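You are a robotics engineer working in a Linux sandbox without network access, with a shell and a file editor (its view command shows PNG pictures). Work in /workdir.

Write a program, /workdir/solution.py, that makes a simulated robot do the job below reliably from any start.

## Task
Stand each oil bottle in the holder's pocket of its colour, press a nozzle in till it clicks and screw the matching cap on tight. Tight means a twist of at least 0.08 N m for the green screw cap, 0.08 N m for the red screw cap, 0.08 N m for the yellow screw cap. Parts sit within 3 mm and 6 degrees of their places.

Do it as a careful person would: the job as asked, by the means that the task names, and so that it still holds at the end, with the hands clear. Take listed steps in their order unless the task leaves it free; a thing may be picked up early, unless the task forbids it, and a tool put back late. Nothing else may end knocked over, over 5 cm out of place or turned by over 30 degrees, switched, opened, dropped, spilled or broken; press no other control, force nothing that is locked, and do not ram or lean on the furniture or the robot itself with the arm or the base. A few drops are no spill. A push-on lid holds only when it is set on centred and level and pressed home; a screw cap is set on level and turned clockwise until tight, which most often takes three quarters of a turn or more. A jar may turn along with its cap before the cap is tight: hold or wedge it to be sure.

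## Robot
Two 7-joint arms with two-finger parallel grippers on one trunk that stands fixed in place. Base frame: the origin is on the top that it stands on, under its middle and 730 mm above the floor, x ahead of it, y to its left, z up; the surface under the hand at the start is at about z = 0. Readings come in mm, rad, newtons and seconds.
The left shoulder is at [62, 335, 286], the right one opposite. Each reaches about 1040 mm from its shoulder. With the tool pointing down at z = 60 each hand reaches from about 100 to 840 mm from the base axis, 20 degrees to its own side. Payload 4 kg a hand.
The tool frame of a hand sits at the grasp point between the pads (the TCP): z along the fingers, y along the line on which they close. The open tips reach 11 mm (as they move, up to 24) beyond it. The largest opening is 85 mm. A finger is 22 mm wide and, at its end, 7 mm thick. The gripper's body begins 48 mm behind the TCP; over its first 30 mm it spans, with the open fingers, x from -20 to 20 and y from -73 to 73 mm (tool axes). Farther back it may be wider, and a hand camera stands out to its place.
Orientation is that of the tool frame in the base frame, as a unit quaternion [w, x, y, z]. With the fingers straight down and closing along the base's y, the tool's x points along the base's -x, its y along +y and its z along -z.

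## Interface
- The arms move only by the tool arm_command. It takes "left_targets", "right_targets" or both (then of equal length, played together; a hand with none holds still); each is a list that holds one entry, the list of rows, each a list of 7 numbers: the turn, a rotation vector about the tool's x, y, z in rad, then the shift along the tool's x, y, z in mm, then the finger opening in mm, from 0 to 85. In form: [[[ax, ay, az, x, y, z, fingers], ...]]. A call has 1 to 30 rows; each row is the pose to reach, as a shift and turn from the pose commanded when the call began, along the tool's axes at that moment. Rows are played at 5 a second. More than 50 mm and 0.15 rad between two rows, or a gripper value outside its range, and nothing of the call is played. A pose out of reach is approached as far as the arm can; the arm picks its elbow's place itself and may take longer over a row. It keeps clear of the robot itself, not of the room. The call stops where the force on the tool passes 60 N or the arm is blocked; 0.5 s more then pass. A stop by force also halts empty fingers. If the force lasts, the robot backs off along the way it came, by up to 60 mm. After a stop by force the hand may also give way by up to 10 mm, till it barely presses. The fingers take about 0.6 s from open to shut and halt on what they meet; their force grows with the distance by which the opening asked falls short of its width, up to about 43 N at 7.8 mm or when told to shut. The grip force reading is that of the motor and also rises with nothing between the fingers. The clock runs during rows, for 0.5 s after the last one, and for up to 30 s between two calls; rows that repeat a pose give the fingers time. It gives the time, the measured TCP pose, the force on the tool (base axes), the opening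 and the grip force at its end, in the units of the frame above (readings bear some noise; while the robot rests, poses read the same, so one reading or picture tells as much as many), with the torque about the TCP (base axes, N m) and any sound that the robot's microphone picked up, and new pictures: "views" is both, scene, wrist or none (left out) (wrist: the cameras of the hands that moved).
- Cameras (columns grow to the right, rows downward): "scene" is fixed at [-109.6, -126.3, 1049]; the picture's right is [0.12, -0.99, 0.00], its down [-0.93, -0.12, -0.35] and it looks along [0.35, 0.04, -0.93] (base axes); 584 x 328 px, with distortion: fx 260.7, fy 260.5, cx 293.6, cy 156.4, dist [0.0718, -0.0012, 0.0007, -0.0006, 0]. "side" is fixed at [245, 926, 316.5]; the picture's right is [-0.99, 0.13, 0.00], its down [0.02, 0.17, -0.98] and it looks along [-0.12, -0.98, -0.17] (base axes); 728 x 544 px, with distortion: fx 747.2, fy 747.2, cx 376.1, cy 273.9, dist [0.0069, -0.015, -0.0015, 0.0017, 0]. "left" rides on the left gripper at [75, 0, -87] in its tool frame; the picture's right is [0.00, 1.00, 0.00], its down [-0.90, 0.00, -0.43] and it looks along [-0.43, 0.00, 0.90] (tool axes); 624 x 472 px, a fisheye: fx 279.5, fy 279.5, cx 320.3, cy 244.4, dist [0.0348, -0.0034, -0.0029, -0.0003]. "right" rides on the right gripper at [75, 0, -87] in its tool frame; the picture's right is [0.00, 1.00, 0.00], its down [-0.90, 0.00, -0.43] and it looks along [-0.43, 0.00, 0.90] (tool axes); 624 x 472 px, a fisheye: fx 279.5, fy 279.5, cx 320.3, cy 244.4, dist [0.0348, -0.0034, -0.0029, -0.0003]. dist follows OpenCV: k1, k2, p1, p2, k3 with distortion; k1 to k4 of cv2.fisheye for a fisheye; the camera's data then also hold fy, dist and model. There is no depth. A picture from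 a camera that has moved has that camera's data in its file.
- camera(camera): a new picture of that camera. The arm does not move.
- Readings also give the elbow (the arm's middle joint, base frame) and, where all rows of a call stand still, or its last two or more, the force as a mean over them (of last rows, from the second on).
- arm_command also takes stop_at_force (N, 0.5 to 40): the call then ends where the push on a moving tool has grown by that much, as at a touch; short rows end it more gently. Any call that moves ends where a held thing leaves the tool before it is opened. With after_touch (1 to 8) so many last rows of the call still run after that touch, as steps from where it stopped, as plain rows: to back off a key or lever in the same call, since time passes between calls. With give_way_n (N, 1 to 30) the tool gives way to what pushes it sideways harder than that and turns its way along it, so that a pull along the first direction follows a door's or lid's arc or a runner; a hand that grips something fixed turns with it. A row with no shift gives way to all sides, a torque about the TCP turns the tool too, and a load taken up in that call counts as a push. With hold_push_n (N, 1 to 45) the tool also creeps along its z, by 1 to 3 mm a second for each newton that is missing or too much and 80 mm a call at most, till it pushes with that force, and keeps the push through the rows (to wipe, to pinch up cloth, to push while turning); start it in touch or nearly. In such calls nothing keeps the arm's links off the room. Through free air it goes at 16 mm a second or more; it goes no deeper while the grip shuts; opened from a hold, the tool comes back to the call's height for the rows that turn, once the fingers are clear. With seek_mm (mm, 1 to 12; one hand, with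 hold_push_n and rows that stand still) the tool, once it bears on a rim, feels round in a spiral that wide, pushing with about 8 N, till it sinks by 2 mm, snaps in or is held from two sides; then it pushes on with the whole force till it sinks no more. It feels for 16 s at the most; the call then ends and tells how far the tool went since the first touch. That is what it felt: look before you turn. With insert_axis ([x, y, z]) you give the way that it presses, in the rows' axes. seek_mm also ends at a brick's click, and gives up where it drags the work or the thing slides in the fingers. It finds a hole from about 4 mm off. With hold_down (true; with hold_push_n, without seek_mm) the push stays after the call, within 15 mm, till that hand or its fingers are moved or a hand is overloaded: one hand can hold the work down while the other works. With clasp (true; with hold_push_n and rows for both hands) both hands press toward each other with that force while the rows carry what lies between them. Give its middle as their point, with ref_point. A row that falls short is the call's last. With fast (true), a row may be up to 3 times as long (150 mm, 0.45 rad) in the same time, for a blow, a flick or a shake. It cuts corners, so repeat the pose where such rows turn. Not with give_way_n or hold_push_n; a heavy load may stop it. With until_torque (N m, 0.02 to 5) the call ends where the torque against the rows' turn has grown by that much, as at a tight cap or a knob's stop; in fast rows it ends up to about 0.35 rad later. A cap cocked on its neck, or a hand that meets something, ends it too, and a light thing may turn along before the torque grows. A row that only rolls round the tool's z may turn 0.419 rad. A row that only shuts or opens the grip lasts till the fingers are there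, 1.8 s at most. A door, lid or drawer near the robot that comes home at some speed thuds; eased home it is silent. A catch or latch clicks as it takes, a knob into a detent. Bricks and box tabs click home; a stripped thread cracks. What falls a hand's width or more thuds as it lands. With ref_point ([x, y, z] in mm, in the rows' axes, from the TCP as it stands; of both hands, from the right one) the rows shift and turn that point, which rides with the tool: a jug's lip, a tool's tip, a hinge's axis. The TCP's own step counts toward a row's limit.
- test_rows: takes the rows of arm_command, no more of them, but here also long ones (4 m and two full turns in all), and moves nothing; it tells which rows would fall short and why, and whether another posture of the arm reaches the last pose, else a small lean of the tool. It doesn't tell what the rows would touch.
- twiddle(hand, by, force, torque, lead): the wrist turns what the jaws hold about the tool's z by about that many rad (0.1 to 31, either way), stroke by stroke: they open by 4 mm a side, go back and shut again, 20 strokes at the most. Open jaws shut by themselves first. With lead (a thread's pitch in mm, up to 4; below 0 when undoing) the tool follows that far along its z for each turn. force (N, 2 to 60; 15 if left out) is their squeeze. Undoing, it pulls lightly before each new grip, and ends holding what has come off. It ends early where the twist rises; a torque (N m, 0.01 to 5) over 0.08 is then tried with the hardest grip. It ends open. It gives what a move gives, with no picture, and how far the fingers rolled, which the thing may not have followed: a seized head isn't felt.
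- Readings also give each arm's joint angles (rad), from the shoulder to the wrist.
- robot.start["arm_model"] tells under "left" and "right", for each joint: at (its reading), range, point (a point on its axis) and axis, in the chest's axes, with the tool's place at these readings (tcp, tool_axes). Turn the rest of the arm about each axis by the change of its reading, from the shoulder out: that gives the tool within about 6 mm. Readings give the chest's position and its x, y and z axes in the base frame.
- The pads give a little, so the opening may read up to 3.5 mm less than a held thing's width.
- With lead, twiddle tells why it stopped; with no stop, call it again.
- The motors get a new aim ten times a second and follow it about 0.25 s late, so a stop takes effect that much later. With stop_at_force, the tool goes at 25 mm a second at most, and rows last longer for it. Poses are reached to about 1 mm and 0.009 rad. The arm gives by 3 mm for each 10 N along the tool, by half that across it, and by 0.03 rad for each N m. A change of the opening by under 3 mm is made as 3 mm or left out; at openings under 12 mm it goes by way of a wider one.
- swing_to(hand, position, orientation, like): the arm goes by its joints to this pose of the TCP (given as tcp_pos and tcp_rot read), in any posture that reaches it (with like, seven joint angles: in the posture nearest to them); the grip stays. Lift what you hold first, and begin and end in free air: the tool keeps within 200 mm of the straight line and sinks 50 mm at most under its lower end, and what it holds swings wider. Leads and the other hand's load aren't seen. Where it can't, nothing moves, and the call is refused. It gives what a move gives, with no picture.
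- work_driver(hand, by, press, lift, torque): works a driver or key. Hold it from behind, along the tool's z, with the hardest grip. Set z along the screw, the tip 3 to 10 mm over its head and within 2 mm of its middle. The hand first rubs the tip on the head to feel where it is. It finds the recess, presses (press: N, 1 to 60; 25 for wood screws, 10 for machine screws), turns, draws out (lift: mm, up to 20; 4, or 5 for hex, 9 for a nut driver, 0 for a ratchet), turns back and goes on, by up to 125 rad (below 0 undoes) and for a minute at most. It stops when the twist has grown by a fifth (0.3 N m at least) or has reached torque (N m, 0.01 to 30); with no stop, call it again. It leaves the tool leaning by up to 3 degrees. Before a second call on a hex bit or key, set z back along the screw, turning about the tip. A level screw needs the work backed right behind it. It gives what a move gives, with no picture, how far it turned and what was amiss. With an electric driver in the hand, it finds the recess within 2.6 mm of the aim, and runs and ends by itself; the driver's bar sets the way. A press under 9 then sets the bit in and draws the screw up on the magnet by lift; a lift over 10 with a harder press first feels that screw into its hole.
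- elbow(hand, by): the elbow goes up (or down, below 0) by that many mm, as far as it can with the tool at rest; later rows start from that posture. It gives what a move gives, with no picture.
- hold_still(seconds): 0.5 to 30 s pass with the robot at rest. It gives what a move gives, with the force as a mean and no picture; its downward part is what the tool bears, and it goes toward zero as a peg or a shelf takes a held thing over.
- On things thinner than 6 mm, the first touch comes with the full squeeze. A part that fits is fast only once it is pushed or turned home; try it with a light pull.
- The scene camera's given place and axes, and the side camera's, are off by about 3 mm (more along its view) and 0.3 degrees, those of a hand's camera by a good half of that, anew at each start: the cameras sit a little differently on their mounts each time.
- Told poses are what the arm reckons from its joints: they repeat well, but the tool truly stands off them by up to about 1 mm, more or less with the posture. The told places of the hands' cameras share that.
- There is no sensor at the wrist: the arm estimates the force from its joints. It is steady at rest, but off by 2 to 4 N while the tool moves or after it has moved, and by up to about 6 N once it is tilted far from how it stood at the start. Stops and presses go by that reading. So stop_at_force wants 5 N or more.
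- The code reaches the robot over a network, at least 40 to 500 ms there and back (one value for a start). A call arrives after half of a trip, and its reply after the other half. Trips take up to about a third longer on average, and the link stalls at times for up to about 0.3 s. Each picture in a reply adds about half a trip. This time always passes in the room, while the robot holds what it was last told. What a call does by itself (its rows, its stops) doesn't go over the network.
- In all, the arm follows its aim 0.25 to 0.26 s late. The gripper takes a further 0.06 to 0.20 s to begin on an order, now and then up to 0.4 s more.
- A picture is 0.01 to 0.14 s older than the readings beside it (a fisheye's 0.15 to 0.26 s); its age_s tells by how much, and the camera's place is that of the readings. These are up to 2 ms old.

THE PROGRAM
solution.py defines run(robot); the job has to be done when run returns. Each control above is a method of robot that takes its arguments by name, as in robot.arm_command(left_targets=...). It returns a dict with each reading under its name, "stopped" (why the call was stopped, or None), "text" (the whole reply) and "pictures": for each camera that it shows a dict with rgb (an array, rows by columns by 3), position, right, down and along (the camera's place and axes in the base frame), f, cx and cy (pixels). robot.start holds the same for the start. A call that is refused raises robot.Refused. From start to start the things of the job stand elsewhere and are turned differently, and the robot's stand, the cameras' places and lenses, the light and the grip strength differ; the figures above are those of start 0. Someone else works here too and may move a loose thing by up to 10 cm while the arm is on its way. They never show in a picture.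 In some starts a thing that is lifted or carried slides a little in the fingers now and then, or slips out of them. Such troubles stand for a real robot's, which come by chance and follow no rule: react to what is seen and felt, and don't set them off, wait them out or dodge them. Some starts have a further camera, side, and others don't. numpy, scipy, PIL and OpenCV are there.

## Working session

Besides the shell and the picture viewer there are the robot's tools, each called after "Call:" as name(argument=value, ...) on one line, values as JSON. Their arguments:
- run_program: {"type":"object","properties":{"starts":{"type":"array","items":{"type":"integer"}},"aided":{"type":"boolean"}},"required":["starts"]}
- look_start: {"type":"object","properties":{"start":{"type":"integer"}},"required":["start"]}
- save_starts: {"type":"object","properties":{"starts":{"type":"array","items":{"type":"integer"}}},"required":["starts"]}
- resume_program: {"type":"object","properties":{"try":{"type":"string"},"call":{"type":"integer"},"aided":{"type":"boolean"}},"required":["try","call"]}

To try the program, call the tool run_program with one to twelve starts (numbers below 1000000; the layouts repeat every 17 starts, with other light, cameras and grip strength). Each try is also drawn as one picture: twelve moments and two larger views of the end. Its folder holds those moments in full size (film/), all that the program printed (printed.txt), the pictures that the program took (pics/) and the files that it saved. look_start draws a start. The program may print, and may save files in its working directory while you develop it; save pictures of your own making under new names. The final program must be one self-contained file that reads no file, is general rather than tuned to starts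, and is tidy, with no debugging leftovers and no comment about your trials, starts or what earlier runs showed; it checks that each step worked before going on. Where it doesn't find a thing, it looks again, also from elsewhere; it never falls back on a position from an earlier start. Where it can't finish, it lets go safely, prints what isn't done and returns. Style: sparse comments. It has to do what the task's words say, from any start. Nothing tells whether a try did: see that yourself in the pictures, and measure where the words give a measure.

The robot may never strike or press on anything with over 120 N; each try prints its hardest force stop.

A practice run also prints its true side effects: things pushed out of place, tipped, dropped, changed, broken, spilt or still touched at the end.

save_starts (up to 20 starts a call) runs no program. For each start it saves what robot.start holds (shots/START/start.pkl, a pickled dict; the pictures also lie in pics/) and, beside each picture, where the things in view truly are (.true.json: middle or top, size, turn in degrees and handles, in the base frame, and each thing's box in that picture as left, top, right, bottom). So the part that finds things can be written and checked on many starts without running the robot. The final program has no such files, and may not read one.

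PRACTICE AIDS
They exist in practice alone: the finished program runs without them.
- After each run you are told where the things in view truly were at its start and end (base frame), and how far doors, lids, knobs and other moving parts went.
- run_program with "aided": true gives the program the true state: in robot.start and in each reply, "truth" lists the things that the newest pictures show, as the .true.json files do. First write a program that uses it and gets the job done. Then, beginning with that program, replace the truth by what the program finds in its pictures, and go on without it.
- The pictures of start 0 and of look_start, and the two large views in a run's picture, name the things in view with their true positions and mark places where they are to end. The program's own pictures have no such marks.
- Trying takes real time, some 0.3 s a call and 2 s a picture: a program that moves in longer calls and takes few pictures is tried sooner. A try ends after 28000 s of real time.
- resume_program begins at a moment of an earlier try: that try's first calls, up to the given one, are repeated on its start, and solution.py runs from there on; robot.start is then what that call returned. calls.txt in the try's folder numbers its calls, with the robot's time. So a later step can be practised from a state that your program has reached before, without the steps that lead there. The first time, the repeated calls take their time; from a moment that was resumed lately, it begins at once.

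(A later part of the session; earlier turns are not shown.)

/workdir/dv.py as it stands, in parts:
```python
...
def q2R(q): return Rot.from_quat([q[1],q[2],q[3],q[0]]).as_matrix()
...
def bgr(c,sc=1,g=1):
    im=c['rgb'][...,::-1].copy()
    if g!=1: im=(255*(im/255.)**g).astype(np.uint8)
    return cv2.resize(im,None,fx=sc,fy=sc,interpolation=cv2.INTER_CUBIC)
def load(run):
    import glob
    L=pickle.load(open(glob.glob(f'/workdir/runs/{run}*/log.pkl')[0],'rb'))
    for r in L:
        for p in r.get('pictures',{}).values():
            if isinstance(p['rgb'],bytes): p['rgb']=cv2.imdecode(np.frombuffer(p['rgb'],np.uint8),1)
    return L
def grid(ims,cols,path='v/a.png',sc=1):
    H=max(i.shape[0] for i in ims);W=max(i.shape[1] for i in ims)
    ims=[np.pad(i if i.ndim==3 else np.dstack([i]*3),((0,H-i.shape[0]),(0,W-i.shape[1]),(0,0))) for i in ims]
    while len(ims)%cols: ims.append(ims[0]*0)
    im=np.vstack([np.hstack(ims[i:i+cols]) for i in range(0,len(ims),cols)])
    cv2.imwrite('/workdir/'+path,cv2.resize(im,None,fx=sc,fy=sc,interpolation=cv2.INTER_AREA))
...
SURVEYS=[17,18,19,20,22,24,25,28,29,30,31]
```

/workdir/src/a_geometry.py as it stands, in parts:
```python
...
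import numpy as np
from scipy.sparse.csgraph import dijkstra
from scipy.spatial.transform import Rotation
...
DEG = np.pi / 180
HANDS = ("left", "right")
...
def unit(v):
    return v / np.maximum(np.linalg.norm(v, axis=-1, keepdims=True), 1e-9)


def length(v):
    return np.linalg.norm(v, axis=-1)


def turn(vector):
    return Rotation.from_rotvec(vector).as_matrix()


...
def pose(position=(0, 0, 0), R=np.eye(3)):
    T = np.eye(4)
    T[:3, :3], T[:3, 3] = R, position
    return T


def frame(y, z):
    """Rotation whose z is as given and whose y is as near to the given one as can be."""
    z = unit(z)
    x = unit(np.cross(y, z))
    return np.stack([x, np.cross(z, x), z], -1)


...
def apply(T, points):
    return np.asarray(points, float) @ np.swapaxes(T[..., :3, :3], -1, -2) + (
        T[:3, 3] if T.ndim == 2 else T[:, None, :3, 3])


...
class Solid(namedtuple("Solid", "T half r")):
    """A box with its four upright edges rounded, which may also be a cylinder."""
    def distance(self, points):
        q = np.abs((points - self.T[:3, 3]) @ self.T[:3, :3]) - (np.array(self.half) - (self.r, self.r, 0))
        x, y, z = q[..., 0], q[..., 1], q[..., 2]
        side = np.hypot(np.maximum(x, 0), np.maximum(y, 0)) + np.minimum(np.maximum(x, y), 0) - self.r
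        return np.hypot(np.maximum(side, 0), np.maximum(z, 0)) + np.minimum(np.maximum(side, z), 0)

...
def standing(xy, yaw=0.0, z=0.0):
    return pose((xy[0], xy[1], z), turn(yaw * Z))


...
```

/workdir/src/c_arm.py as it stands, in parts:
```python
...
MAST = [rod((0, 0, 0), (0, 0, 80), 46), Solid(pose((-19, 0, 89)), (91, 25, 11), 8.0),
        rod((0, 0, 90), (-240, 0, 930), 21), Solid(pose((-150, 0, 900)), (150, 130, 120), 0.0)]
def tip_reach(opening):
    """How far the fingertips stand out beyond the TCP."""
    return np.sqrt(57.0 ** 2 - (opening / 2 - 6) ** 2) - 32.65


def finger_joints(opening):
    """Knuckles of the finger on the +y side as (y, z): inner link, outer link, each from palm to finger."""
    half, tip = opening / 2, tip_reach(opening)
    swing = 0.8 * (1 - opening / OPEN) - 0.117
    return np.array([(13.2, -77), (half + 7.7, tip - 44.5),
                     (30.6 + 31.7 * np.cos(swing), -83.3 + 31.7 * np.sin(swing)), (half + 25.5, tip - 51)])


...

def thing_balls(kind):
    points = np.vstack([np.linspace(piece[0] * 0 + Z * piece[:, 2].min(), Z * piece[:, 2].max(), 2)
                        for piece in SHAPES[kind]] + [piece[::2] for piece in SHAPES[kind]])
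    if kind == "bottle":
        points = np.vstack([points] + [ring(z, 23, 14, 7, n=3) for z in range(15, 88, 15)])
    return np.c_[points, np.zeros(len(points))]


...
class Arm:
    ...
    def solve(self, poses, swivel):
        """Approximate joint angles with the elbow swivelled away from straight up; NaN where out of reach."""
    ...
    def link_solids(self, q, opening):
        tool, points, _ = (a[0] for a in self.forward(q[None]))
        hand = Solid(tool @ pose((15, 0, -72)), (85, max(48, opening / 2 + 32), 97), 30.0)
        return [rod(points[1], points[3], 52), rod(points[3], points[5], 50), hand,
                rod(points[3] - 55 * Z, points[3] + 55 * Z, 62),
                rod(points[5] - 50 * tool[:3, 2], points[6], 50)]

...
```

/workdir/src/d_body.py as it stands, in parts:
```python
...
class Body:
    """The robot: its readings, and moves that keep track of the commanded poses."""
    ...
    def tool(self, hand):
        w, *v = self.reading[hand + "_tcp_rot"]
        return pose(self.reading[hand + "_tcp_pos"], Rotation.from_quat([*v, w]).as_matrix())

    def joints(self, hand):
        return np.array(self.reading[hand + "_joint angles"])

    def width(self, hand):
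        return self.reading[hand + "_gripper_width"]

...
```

View /workdir/v/a.png

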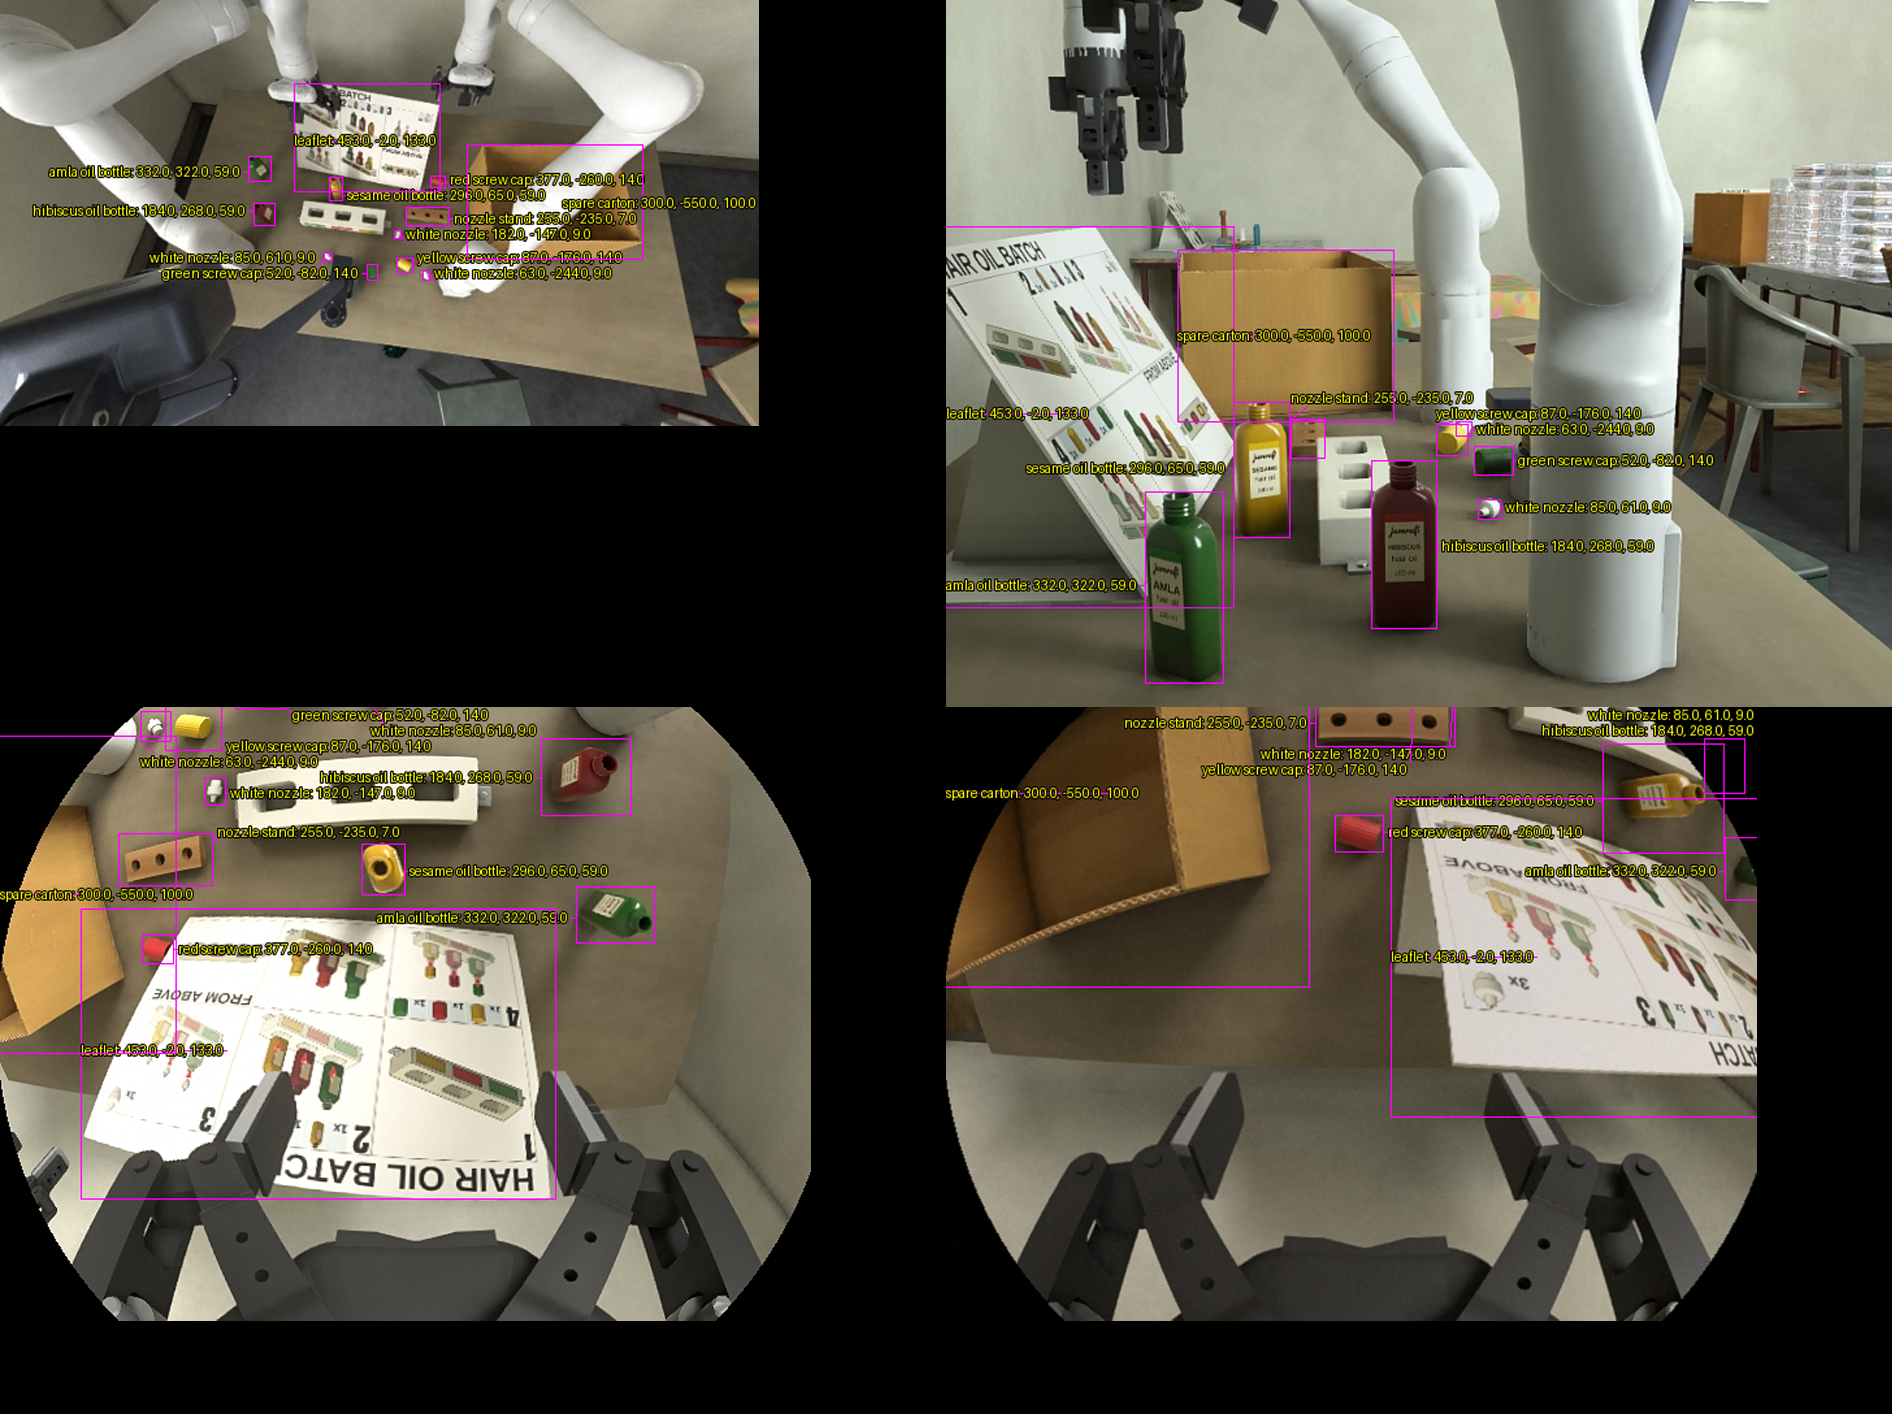

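```bash
cd /workdir && python3 -c "
from dv import *
L=load('007_start29')
ims=[bgr(p) for r in L[1:] for p in r.get('pictures',{}).values()]
grid(ims,3)
print(L[0].keys())
print(L[-2]['truth'][:2] if 'truth' in L[-2] else None)
"
```

```text
dict_keys(['stopped', 'text', 't', 'left_tcp_pos', 'left_tcp_rot', 'left_force', 'left_torque', 'left_gripper_width', 'left_gripper_force', 'left_joint angles', 'left_elbow', 'right_tcp_pos', 'right_tcp_rot', 'right_force', 'right_torque', 'right_gripper_width', 'right_gripper_force', 'right_joint angles', 'right_elbow', 'chest position', 'chest axes', 'truth', 'pictures', 'arm_model'])
[{'name': 'amla oil bottle', 'centre': [160.0, 98.0, 59.0], 'size': [46.0, 28.0, 118.0], 'yaw': 91.0, 'tilt': 0, 'foot_top_z': [0.0, 118.0]}, {'name': 'hibiscus oil bottle', 'centre': [220.0, 308.0, 59.0], 'size': [46.0, 28.0, 118.0], 'yaw': 5.0, 'tilt': 0, 'foot_top_z': [0.0, 118.0]}]
```

View /workdir/v/a.png

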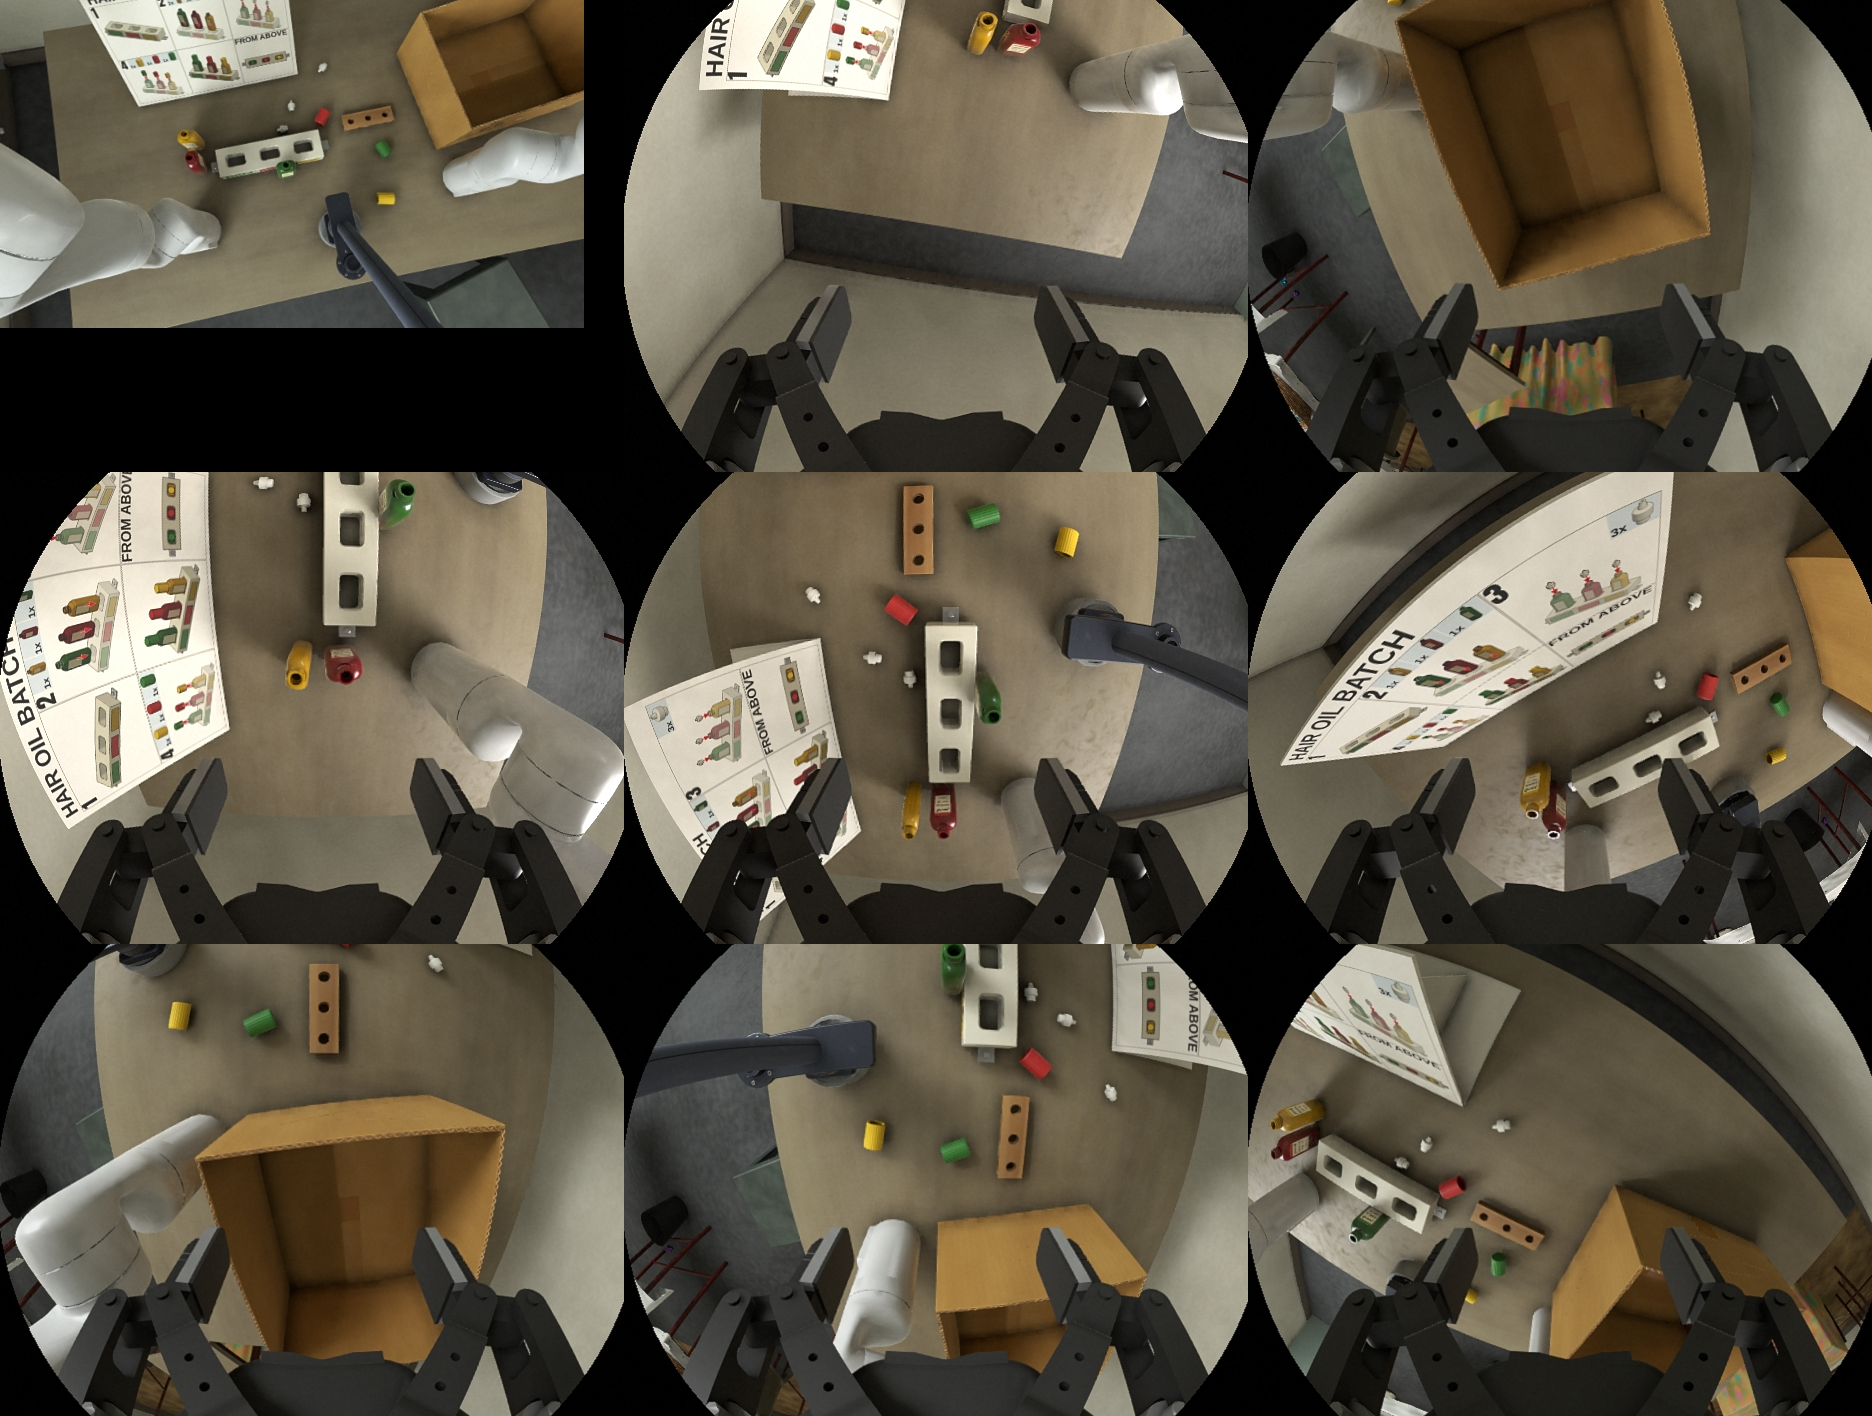

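```bash
cd /workdir && python3 -c "
from dv import *
np.set_printoptions(precision=2,suppress=True,linewidth=200)
S=[pickle.load(open(f'shots/{s}/start.pkl','rb')) for s in range(17)]+[load(f'007_start{s}')[0] for s in SURVEYS]
for s in S[::2]:
    p=s['pictures']['left']; R=q2R(s['left_tcp_rot'])
    c=s['pictures']['scene']
    print(p['model'],p['rgb'].shape[:2],p['f'],p['cx'],p['cy'],R.T@(np.array(p['position'])-s['left_tcp_pos']),R.T@p['along'],'|',c['model'],c['rgb'].shape[:2],c['f'],np.array(c['position']),np.array(c['along']),len(s['pictures']),s['left_gripper_width'])
print(p.keys())
ims=[bgr(s['pictures'][h])[265:400,170:460] for s in S[:8] for h in ('left',)]
grid([cv2.resize(i,None,fx=3,fy=3,interpolation=cv2.INTER_CUBIC) for i in ims[:6]],2)
"
```

```text
fisheye (472, 624) 279.5 320.3 244.4 [ 74.1    0.53 -87.4 ] [-0.43 -0.    0.9 ] | radial (328, 584) 260.7 [-109.6 -126.3 1049. ] [ 0.35  0.04 -0.93] 4 85.3
fisheye (472, 624) 279.5 320.3 244.4 [ 74.4    0.45 -87.3 ] [-0.43 -0.    0.9 ] | radial (328, 584) 384.8 [ -28.7 -161.4 1121.5] [ 0.17  0.16 -0.97] 4 85.2
fisheye (472, 624) 279.5 320.3 244.4 [ 74.     0.15 -87.5 ] [-0.43 -0.    0.9 ] | radial (328, 584) 247.8 [ -38.6  -82.2 1068.9] [ 0.19  0.21 -0.96] 4 85.3
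fisheye (472, 624) 279.5 320.3 244.4 [ 74.4    0.35 -87.3 ] [-0.43  0.    0.9 ] | radial (328, 584) 450.5 [-101.9  119.7 1370.8] [ 0.22  0.04 -0.97] 4 85.1
fisheye (472, 624) 279.5 320.3 244.4 [ 74.2   0.7 -87.3] [-0.43 -0.    0.9 ] | radial (328, 584) 421.5 [ -69.8  293.  1116.5] [ 0.26 -0.05 -0.96] 4 85.2
fisheye (472, 624) 279.5 320.3 244.4 [ 74.42   0.45 -87.45] [-0.43 -0.    0.9 ] | radial (328, 584) 354.9 [  -7.8  -94.9 1045. ] [ 0.23  0.07 -0.97] 4 85.2
fisheye (472, 624) 279.5 320.3 244.4 [ 74.3    0.57 -87.4 ] [-0.43 -0.    0.9 ] | radial (328, 584) 381.5 [-80.1 164.5 970.3] [ 0.33 -0.11 -0.94] 4 85.3
fisheye (472, 624) 279.5 320.3 244.4 [ 74.2   0.5 -87.5] [-0.43 -0.    0.9 ] | radial (328, 584) 278.5 [-192.4 -111.1 1059.8] [ 0.3   0.1  -0.95] 4 85.2
fisheye (472, 624) 279.5 320.3 244.4 [ 74.2   0.5 -87.4] [-0.43  0.    0.9 ] | radial (328, 584) 450.5 [-164.8   80.4 1397.1] [ 0.25 -0.02 -0.97] 4 85.2
fisheye (472, 624) 279.5 320.3 244.4 [ 74.    0.8 -87.3] [-0.43 -0.    0.9 ] | radial (328, 584) 286.3 [ 516.9 -326.6 1066.3] [-0.1   0.06 -0.99] 4 85.0
fisheye (472, 624) 279.5 320.3 244.4 [ 74.68   0.55 -87.25] [-0.43  0.    0.9 ] | radial (328, 584) 380.9 [ -37.9 -104.2  994.5] [ 0.3   0.11 -0.95] 4 85.2
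fisheye (472, 624) 279.5 320.3 244.4 [ 74.4   0.7 -87.3] [-0.43 -0.    0.9 ] | radial (328, 584) 408.0 [-62.4 126.9 942.8] [ 0.34  0.1  -0.94] 4 85.1
fisheye (472, 624) 279.5 320.3 244.4 [ 74.2   0.6 -87.7] [-0.43 -0.    0.9 ] | radial (328, 584) 378.7 [-105.6   23.5 1041.1] [ 0.39  0.21 -0.9 ] 4 85.2
fisheye (472, 624) 279.5 320.3 244.4 [ 74.38   0.55 -87.25] [-0.43  0.    0.9 ] | radial (328, 584) 441.5 [-104.6 -208.4 1273.4] [ 0.2   0.35 -0.91] 4 85.1
dict_keys(['position', 'right', 'down', 'along', 'f', 'cx', 'cy', 'fy', 'dist', 'model', 'age_s', 'rgb'])
```

View /workdir/v/a.png

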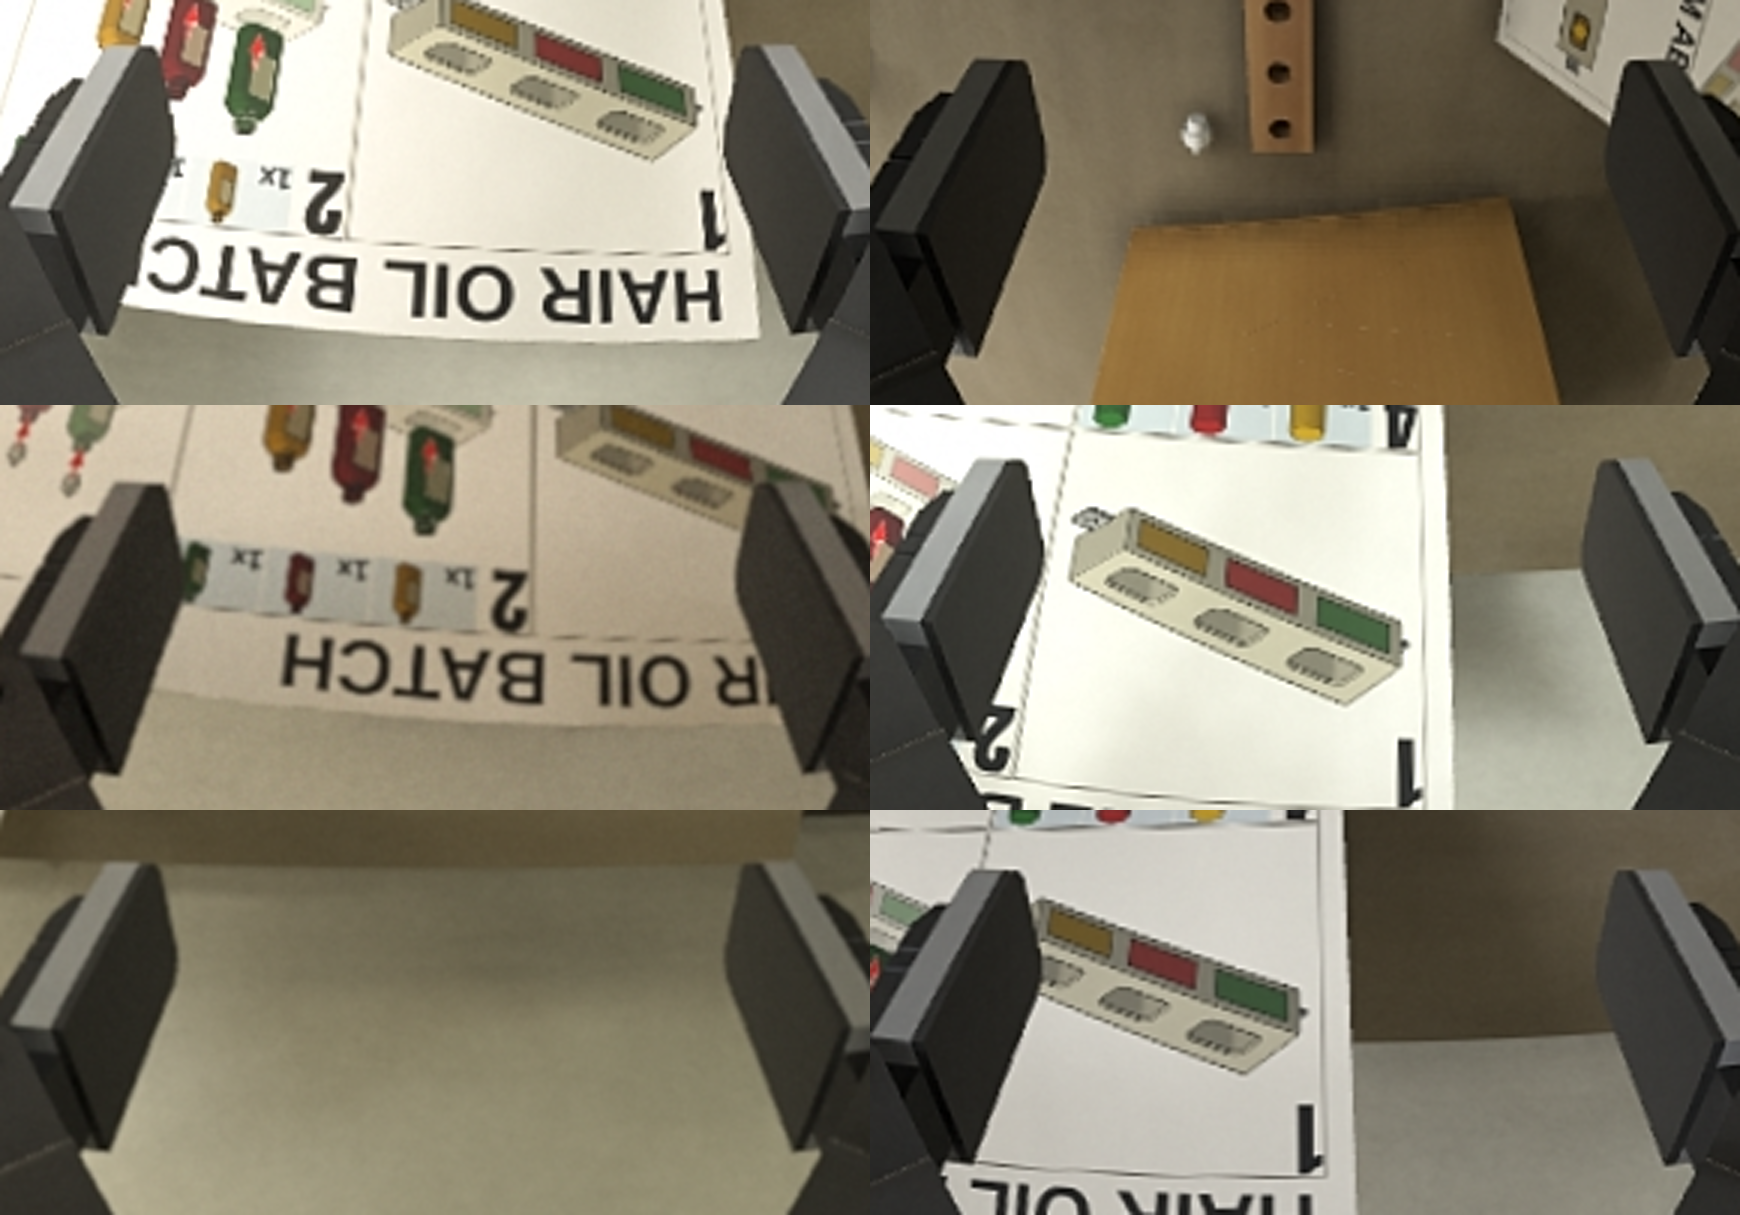

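```bash
cd /workdir && cat > src/e_vision.py <<'EOF'
# ---------------------------------------------------------------- seeing

def ramp(value, low, high):
    return np.clip((value - low) / (high - low), 0, 1)


def log_colour(rgb):
    """Redness, blueness and lightness."""
    log = np.log(rgb + np.float32(5))
    return np.stack([log[..., 0] - log[..., 1], log[..., 2] - log[..., 1], log.mean(-1)], -1)


# How well a colour, taken relative to the table's, goes with each material.
TONES = {
    "green": lambda a, b, l: ramp(-a, 0.1, 0.3) * ramp(-b, -0.15, 0.0),
    "red": lambda a, b, l: ramp(a + 0.35 * b, 0.22, 0.45),
    "yellow": lambda a, b, l: ramp(-b, 0.3, 0.65) * ramp(0.07 - 0.27 * b - a, -0.05, 0.05),
    "white": lambda a, b, l: ramp(l + 2 * b, 0.1, 0.7) * ramp(b, -0.08, 0.04) * ramp(-abs(a + 0.05), -0.25, -0.15),
    "wood": lambda a, b, l: ramp(a - 0.4 * b, 0.1, 0.25) * ramp(a + 0.27 * b, -0.02, 0.08) * ramp(-b, 0.0, 0.1),
    "dark": lambda a, b, l: ramp(-l, -0.8, 1.6),
}
TABLE_POINTS = np.stack(np.meshgrid(np.arange(0, 760, 12.0), np.arange(-450, 560, 12.0), [0.0]), -1).reshape(-1, 3)


class View:
    """A picture, its camera, and the parts of the robot that were in the way."""

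    def __init__(self, picture, tool=None, screens=()):
        self.R = np.array([picture["right"], picture["down"], picture["along"]])
        self.told = self.eye = np.array(picture["position"], float)
        self.K = np.array([[picture["f"], 0, picture["cx"]], [0, picture["fy"], picture["cy"]], [0, 0, 1]])
        self.dist, self.fisheye = np.array(picture["dist"], float), picture["model"] == "fisheye"
        self.rgb, self.tool, self.screens = picture["rgb"], tool, list(screens)
        self.trust = 1.0 if tool is not None else 0.3
        self.table = np.array([0.1, -0.25, 4.6])

    def gauge(self, solids):
        """Takes the commonest colour of the bare table as the reference for all others."""
        points = TABLE_POINTS[self.sees(TABLE_POINTS, solids)]
        if len(points) > 30:
            weight = length(points - self.eye) ** -2.0
            colours = log_colour(self.sample(self.project(points)))
            near = length((colours[::max(1, len(colours) // 200), None] - colours) / (0.04, 0.06, 0.5)) < 1
            best = near[np.argmax(near @ weight)]
            self.table = np.average(colours[best], 0, weight[best])

    def project(self, points):
        x, y, z = np.moveaxis((points - self.eye) @ self.R.T, -1, 0)
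        d = self.dist
        if self.fisheye:
            r = np.hypot(x, y) + 1e-9
            t = np.minimum(np.arctan2(r, z), 1.5)
            s = t * (1 + t ** 2 * (d[0] + t ** 2 * (d[1] + t ** 2 * (d[2] + t ** 2 * d[3])))) / r
            u, v = x * s, y * s
        else:
            z = np.maximum(z, np.hypot(x, y) / 1.7 + 1e-9)
            x, y = x / z, y / z
            r = x * x + y * y
            s = 1 + r * (d[0] + r * (d[1] + r * d[4]))
            u, v = x * s + 2 * d[2] * x * y + d[3] * (r + 2 * x * x), y * s + d[2] * (r + 2 * y * y) + 2 * d[3] * x * y
        return np.stack([u, v], -1) * self.K.diagonal()[:2] + self.K[:2, 2]

    def rays(self, pixels):
        undistort = cv2.fisheye.undistortPoints if self.fisheye else cv2.undistortPoints
        flat = undistort(np.array(pixels, float).reshape(-1, 1, 2), self.K, self.dist).reshape(-1, 2)
        return unit(np.c_[flat, np.ones(len(flat))] @ self.R)

    def sees(self, points, solids=()):
        """Which points are in the picture and not behind a solid."""
        flat = points.reshape(-1, 3)
        size = np.array(self.rgb.shape[1::-1])
        seen = (np.abs(self.project(flat) - size / 2) < size / 2 - 4).all(1)
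        seen &= unit(flat - self.eye) @ self.R[2] > (0.55 if self.fisheye else 0.52)
        for solid in self.screens + list(solids):
            index = np.flatnonzero(seen)
            start = (self.eye - solid.T[:3, 3]) @ solid.T[:3, :3]
            if (np.abs(start) > solid.half).any():
                way = solid.T[:3, :3].T @ (flat[index] - self.eye).T + 1e-9
                middle, span = -start[:, None] / way, np.array(solid.half)[:, None] / np.abs(way)
                seen[index] = np.maximum((middle - span).max(0), 0) > np.minimum((middle + span).min(0), 1)
        return seen.reshape(points.shape[:-1])

    def sample(self, pixels):
        flat = pixels.reshape(-1, 2)
        rgb = [map_coordinates(self.rgb[..., k], flat.T[::-1], np.float32, 1, "nearest") for k in range(3)]
        return np.stack(rgb, -1).reshape(*pixels.shape[:-1], 3)

    def tone(self, name, rgb):
        return TONES[name](*np.moveaxis(log_colour(rgb) - self.table, -1, 0))

    def scale(self, point):
        """Pixels for each mm at a point."""
        return self.K[0, 0] / length(point - self.eye)

    def outline(self, pieces):
        """Points on the silhouette of convex pieces, and the outward normals there in the picture."""
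        middle = np.vstack(pieces).mean(0)
        R = frame(self.R[1], unit(np.vstack(pieces) - self.eye).mean(0))
        step = max(1.5 / self.scale(middle), np.ptp(np.vstack(pieces), axis=0).max() / 40)

        def flatten(points):
            local = (points - self.eye) @ R
            return (1000 * local[:, :2] / np.maximum(local[:, 2:], 1)).astype(np.float32)

        rims = [piece[cv2.convexHull(flatten(piece), returnPoints=False)[:, 0]] for piece in pieces]
        points, tangents = [], []
        for rim in rims:
            edges = np.roll(rim, -1, 0) - rim
            ends = np.cumsum(length(edges))
            along = np.arange(step / 2, ends[-1], step)
            k = np.searchsorted(ends, along)
            on = rim[k] + edges[k] - unit(edges[k]) * (ends[k] - along)[:, None]
            free = np.ones(len(on), bool)
            for other in rims:
                if other is not rim:
                    corners = flatten(other)
                    sides, to = unit(np.roll(corners, -1, 0) - corners), flatten(on)[:, None] - corners
                    free &= (sides[:, 0] * to[..., 1] - sides[:, 1] * to[..., 0]).min(1) < -0.3
            points.append(on[free])
            tangents.append(unit(edges[k])[free])
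        points = np.vstack(points)
        tangents = unit(self.project(points + 0.1 * np.vstack(tangents)) - self.project(points))
        return points, tangents[:, ::-1] * (1, -1)

    def edges(self, points, normals, tone, reach):
        """Offset in pixels of the material's edge along each normal, and how plain that edge is."""
        steps = np.arange(-int(2 * reach) - 4, int(2 * reach) + 5) / 2
        rgb = self.sample(self.project(points)[:, None] + steps[:, None] * normals[:, None])
        rgb = gaussian_filter1d(rgb, 1.0, axis=1)
        match = self.tone(tone, rgb)
        contrast = np.maximum(match[:, :-8] - match[:, 8:], 0)
        slope = length(rgb[:, 5:-3] - rgb[:, 3:-5])
        best = np.argmax(contrast * np.sqrt(slope) * (1 - 0.5 * (steps[4:-4] / reach) ** 2), 1)
        rows = np.arange(len(best))[:, None]
        near = np.clip(best[:, None] + np.arange(-2, 3), 0, slope.shape[1] - 1)
        weight = (slope[rows, near] - slope[rows, near].min(1, keepdims=True)) ** 2 + 1e-6
        return (steps[4 + near] * weight).sum(1) / weight.sum(1), contrast[rows[:, 0], best]


Model = namedtuple("Model", "pieces tone holes", defaults=[()])
Fit = namedtuple("Fit", "T score seen")


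def contour(view, model, T, solids):
    """The visible outline of a model, and the share of the whole that it makes up."""
    parts = [view.outline([apply(T, piece) for piece in model.pieces])]
    for hole in model.holes:
        points, normals = view.outline([apply(T, hole)])
        parts.append((points, -normals))
    points, normals = (np.vstack(p) for p in zip(*parts))
    seen = view.sees(points, solids)
    return points[seen], normals[seen], seen.sum() / max(len(seen), 1)


def fit(views, model, T, solids=(), shifts=(X, Y), turns=(Z,), reach=8.0):
    """Moves a model along shifts and about turns until its outline lies on the edges in the views."""
    middle = np.vstack(model.pieces).mean(0)
    size = length(np.vstack(model.pieces) - middle).max()
    views = [(view, nearby(solids, view.eye, apply(T, middle), size + reach)) for view in views]
    views = [(view, screens) for view, screens in views if contour(view, model, T, screens)[2] > 0.15]
    moves = np.array([np.r_[v, 0, 0, 0] for v in shifts] + [np.r_[0, 0, 0, v] / size for v in turns]).reshape(-1, 6)
    for reach in np.geomspace(reach, min(reach, 1.0), 6) if len(moves) and views else ():
        centre, rows = apply(T, middle), []
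        for view, screens in views:
            points, normals, _ = contour(view, model, T, screens)
            pixels = max(reach * view.scale(centre), 2.0 if view.tool is not None else 3.0)
            offset, plain = view.edges(points, normals, model.tone, pixels)
            nudged = points + 0.1 * (moves[:, None, :3] + np.cross(moves[:, None, 3:], points - centre))
            slopes = 10 * ((view.project(nudged) - view.project(points)) * normals).sum(-1)
            rows.append(np.c_[slopes.T, offset, ramp(plain, 0.05, 0.5) * view.trust ** 2, 0 * offset + pixels / 3])
        rows = np.vstack(rows)
        J, (offset, plain, spread), step = rows[:, :-3], rows[:, -3:].T, np.zeros(len(moves))
        for softness in (3, 1.5, 1, 1):
            weight = plain / (1 + ((offset - J @ step) / (spread * softness)) ** 2)
            step = np.linalg.solve(J.T * weight @ J + 0.05 * np.eye(len(moves)), J.T * weight @ offset)
        twist = step @ moves
        R = turn(twist[3:])
        T = pose(centre + twist[:3] - R @ centre, R) @ T
    score = weight = seen = 0.0
    for view, screens in views:
        points, normals, share = contour(view, model, T, screens)
        scale = view.scale(apply(T, middle))
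        slack = max(0.8, 0.6 * scale, 0.012 * size * scale) * (1 if view.tool is not None else 2.5)
        offset, plain = view.edges(points, normals, model.tone, 2 * slack)
        hits = ramp(plain, 0.1, 0.45) * np.exp(-0.5 * (offset / slack) ** 2)
        score += hits.sum() / max(len(hits), 1) * share * scale * view.trust
        weight += share * scale * view.trust
        seen += share
    return Fit(T, score / max(weight, 1e-6), seen)


def nearby(solids, eye, point, size):
    """The solids that may stand between an eye and a thing."""
    way = np.linspace(eye, point, 24)
    return [s for s in solids if s.distance(way).min() < size + s.r / 2 + length(eye - point) / 40]


EOF
python3 - <<'EOF'
import re
p='/workdir/src/a_geometry.py'; s=open(p).read()
s=s.replace("from scipy.sparse.csgraph","from scipy.ndimage import gaussian_filter1d, map_coordinates, maximum_filter\nfrom scipy.sparse.csgraph")
open(p,'w').write(s)
p='/workdir/src/c_arm.py'; s=open(p).read()
s=s.replace('''def thing_balls(kind):''','''def finger_solids(tool, opening):
    """What of a hand can hide things from its own camera."""
    half, tip = opening / 2, tip_reach(opening)
    a, b, c, d = finger_joints(opening)
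    solids = [Solid(tool @ pose((0, 0, -95)), (30, 45, 29), 0.0)]
    for side in (1, -1):
        solids.append(Solid(tool @ pose((0, side * (half + 4.2), tip - 19)), (11.6, 4, 19.8), 0.0))
        solids.append(Solid(tool @ pose((0, side * (half + 11), tip - 27)), (8, 4, 20), 0.0))
        for p, q, wide in ((a, b, 20.5), (c, d, 15), (b, d, 15)):
            p, q = np.array([0, side * p[0], p[1]]), np.array([0, side * q[0], q[1]])
            solids.append(Solid(tool @ pose((p + q) / 2, frame(X, q - p)), (7, wide, length(q - p) / 2 + 7), 0.0))
    return solids


def thing_balls(kind):''')
open(p,'w').write(s)
EOF
cat > vv.py <<'EOF'
# dev: build Views from logs
import glob,sys,time
exec(''.join(open(f).read() for f in sorted(glob.glob('/workdir/src/*.py'))))
def dbg(*a): print('  #',*a)
def dbg_call(*a): pass
import dv
np.set_printoptions(precision=2,suppress=True,linewidth=200)
class FakeRobot:
    class Refused(Exception): pass
    def __init__(s,start): s.start=start
def views_of(L,skip_start=True):
    b=Body(FakeRobot(L[0])); out=[]
    for r in L[1 if skip_start else 0:]:
        b.reading={**b.reading,**r}
        for name,p in r.get('pictures',{}).items():
            scr=list(MAST[:3])
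            for h in HANDS:
                A=b.arms[h]; ls=A.link_solids(b.joints(h),b.width(h))
                scr+=A.column+(ls if h!=name else ls[:2]+finger_solids(b.tool(h),min(b.width(h),85)))
            v=View(p,b.tool(name) if name in HANDS else None,scr); v.name=name; v.width=b.width(name) if name in HANDS else 0; v.truth=r.get('truth'); v.gauge([]); out.append(v)
    return out
def show(v,items,sc=3,pad=25,solids=(),box=None,g=1):
    im=v.rgb[...,::-1]
    if g!=1: im=(255*(im/255.)**g).astype(np.uint8)
    C=[contour(v,m,T,solids) for m,T in items]
    P=np.vstack([v.project(c[0]) for c in C]+[np.zeros((0,2))])
    if box is None:
        if not len(P): return np.zeros((10,10,3),np.uint8)
        x0,y0=np.maximum(P.min(0)-pad,0).astype(int); x1,y1=(P.max(0)+pad).astype(int)
    else: x0,y0,x1,y1=box
    im=cv2.resize(im[y0:y1,x0:x1],None,fx=sc,fy=sc,interpolation=cv2.INTER_CUBIC)
    for p in P: cv2.circle(im,tuple(np.round(((p-(x0,y0)+.5)*sc-.5)*16).astype(int)),12,(255,0,255),-1,cv2.LINE_AA,4)
    return im
def truthT(kind,c,yaw):
    return standing(c,yaw*DEG)
EOF
python3 - <<'EOF'
exec(open('/workdir/vv.py').read())
ims=[]
for s,k in ((29,4),(19,4),(22,7)):
    V=views_of(dv.load(f'007_start{s}')); print([v.table for v in V])
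    v=V[k]; t=lambda n:v.tone(n,v.rgb)
    ims+=[v.rgb[...,::-1]]
    col=np.zeros(v.rgb.shape)
    for n,c in dict(green=(0,255,0),red=(0,0,255),yellow=(0,255,255),white=(255,255,255),wood=(160,60,0)).items(): col+=t(n)[...,None]*c
    ims+=[np.clip(col,0,255).astype(np.uint8)]
    uv=np.stack(np.meshgrid(np.arange(624),np.arange(472)),-1).reshape(-1,2); d=v.rays(uv); P=v.eye+d*400
    m=v.sees(P).reshape(472,624); im=v.rgb[...,::-1].copy(); im[~m,0]=160; ims.append(im)
dv.grid(ims,3)
EOF
```

```text
[array([ 0.08, -0.25,  4.46]), array([ 0.11, -0.23,  4.73]), array([ 0.34, -0.67,  4.03]), array([ 0.12, -0.24,  4.65]), array([ 0.12, -0.25,  4.55]), array([ 0.12, -0.25,  4.48]), array([ 0.1 , -0.26,  4.47]), array([ 0.1 , -0.26,  4.47]), array([ 0.1 , -0.25,  4.4 ])]
[array([ 0.15, -0.28,  4.54]), array([ 0.11, -0.25,  4.4 ]), array([ 0.11, -0.25,  4.5 ]), array([ 0.11, -0.25,  4.42]), array([ 0.12, -0.25,  4.44]), array([ 0.11, -0.25,  4.43]), array([ 0.1 , -0.24,  4.48]), array([ 0.11, -0.25,  4.44]), array([ 0.11, -0.25,  4.36])]
[array([ 0.13, -0.24,  4.62]), array([ 0.06, -0.2 ,  4.72]), array([ 0.35, -0.71,  4.05]), array([ 0.06, -0.2 ,  4.65]), array([ 0.07, -0.2 ,  4.64]), array([ 0.06, -0.2 ,  4.61]), array([ 0.11, -0.26,  4.54]), array([ 0.11, -0.26,  4.57]), array([ 0.11, -0.27,  4.35])]
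```

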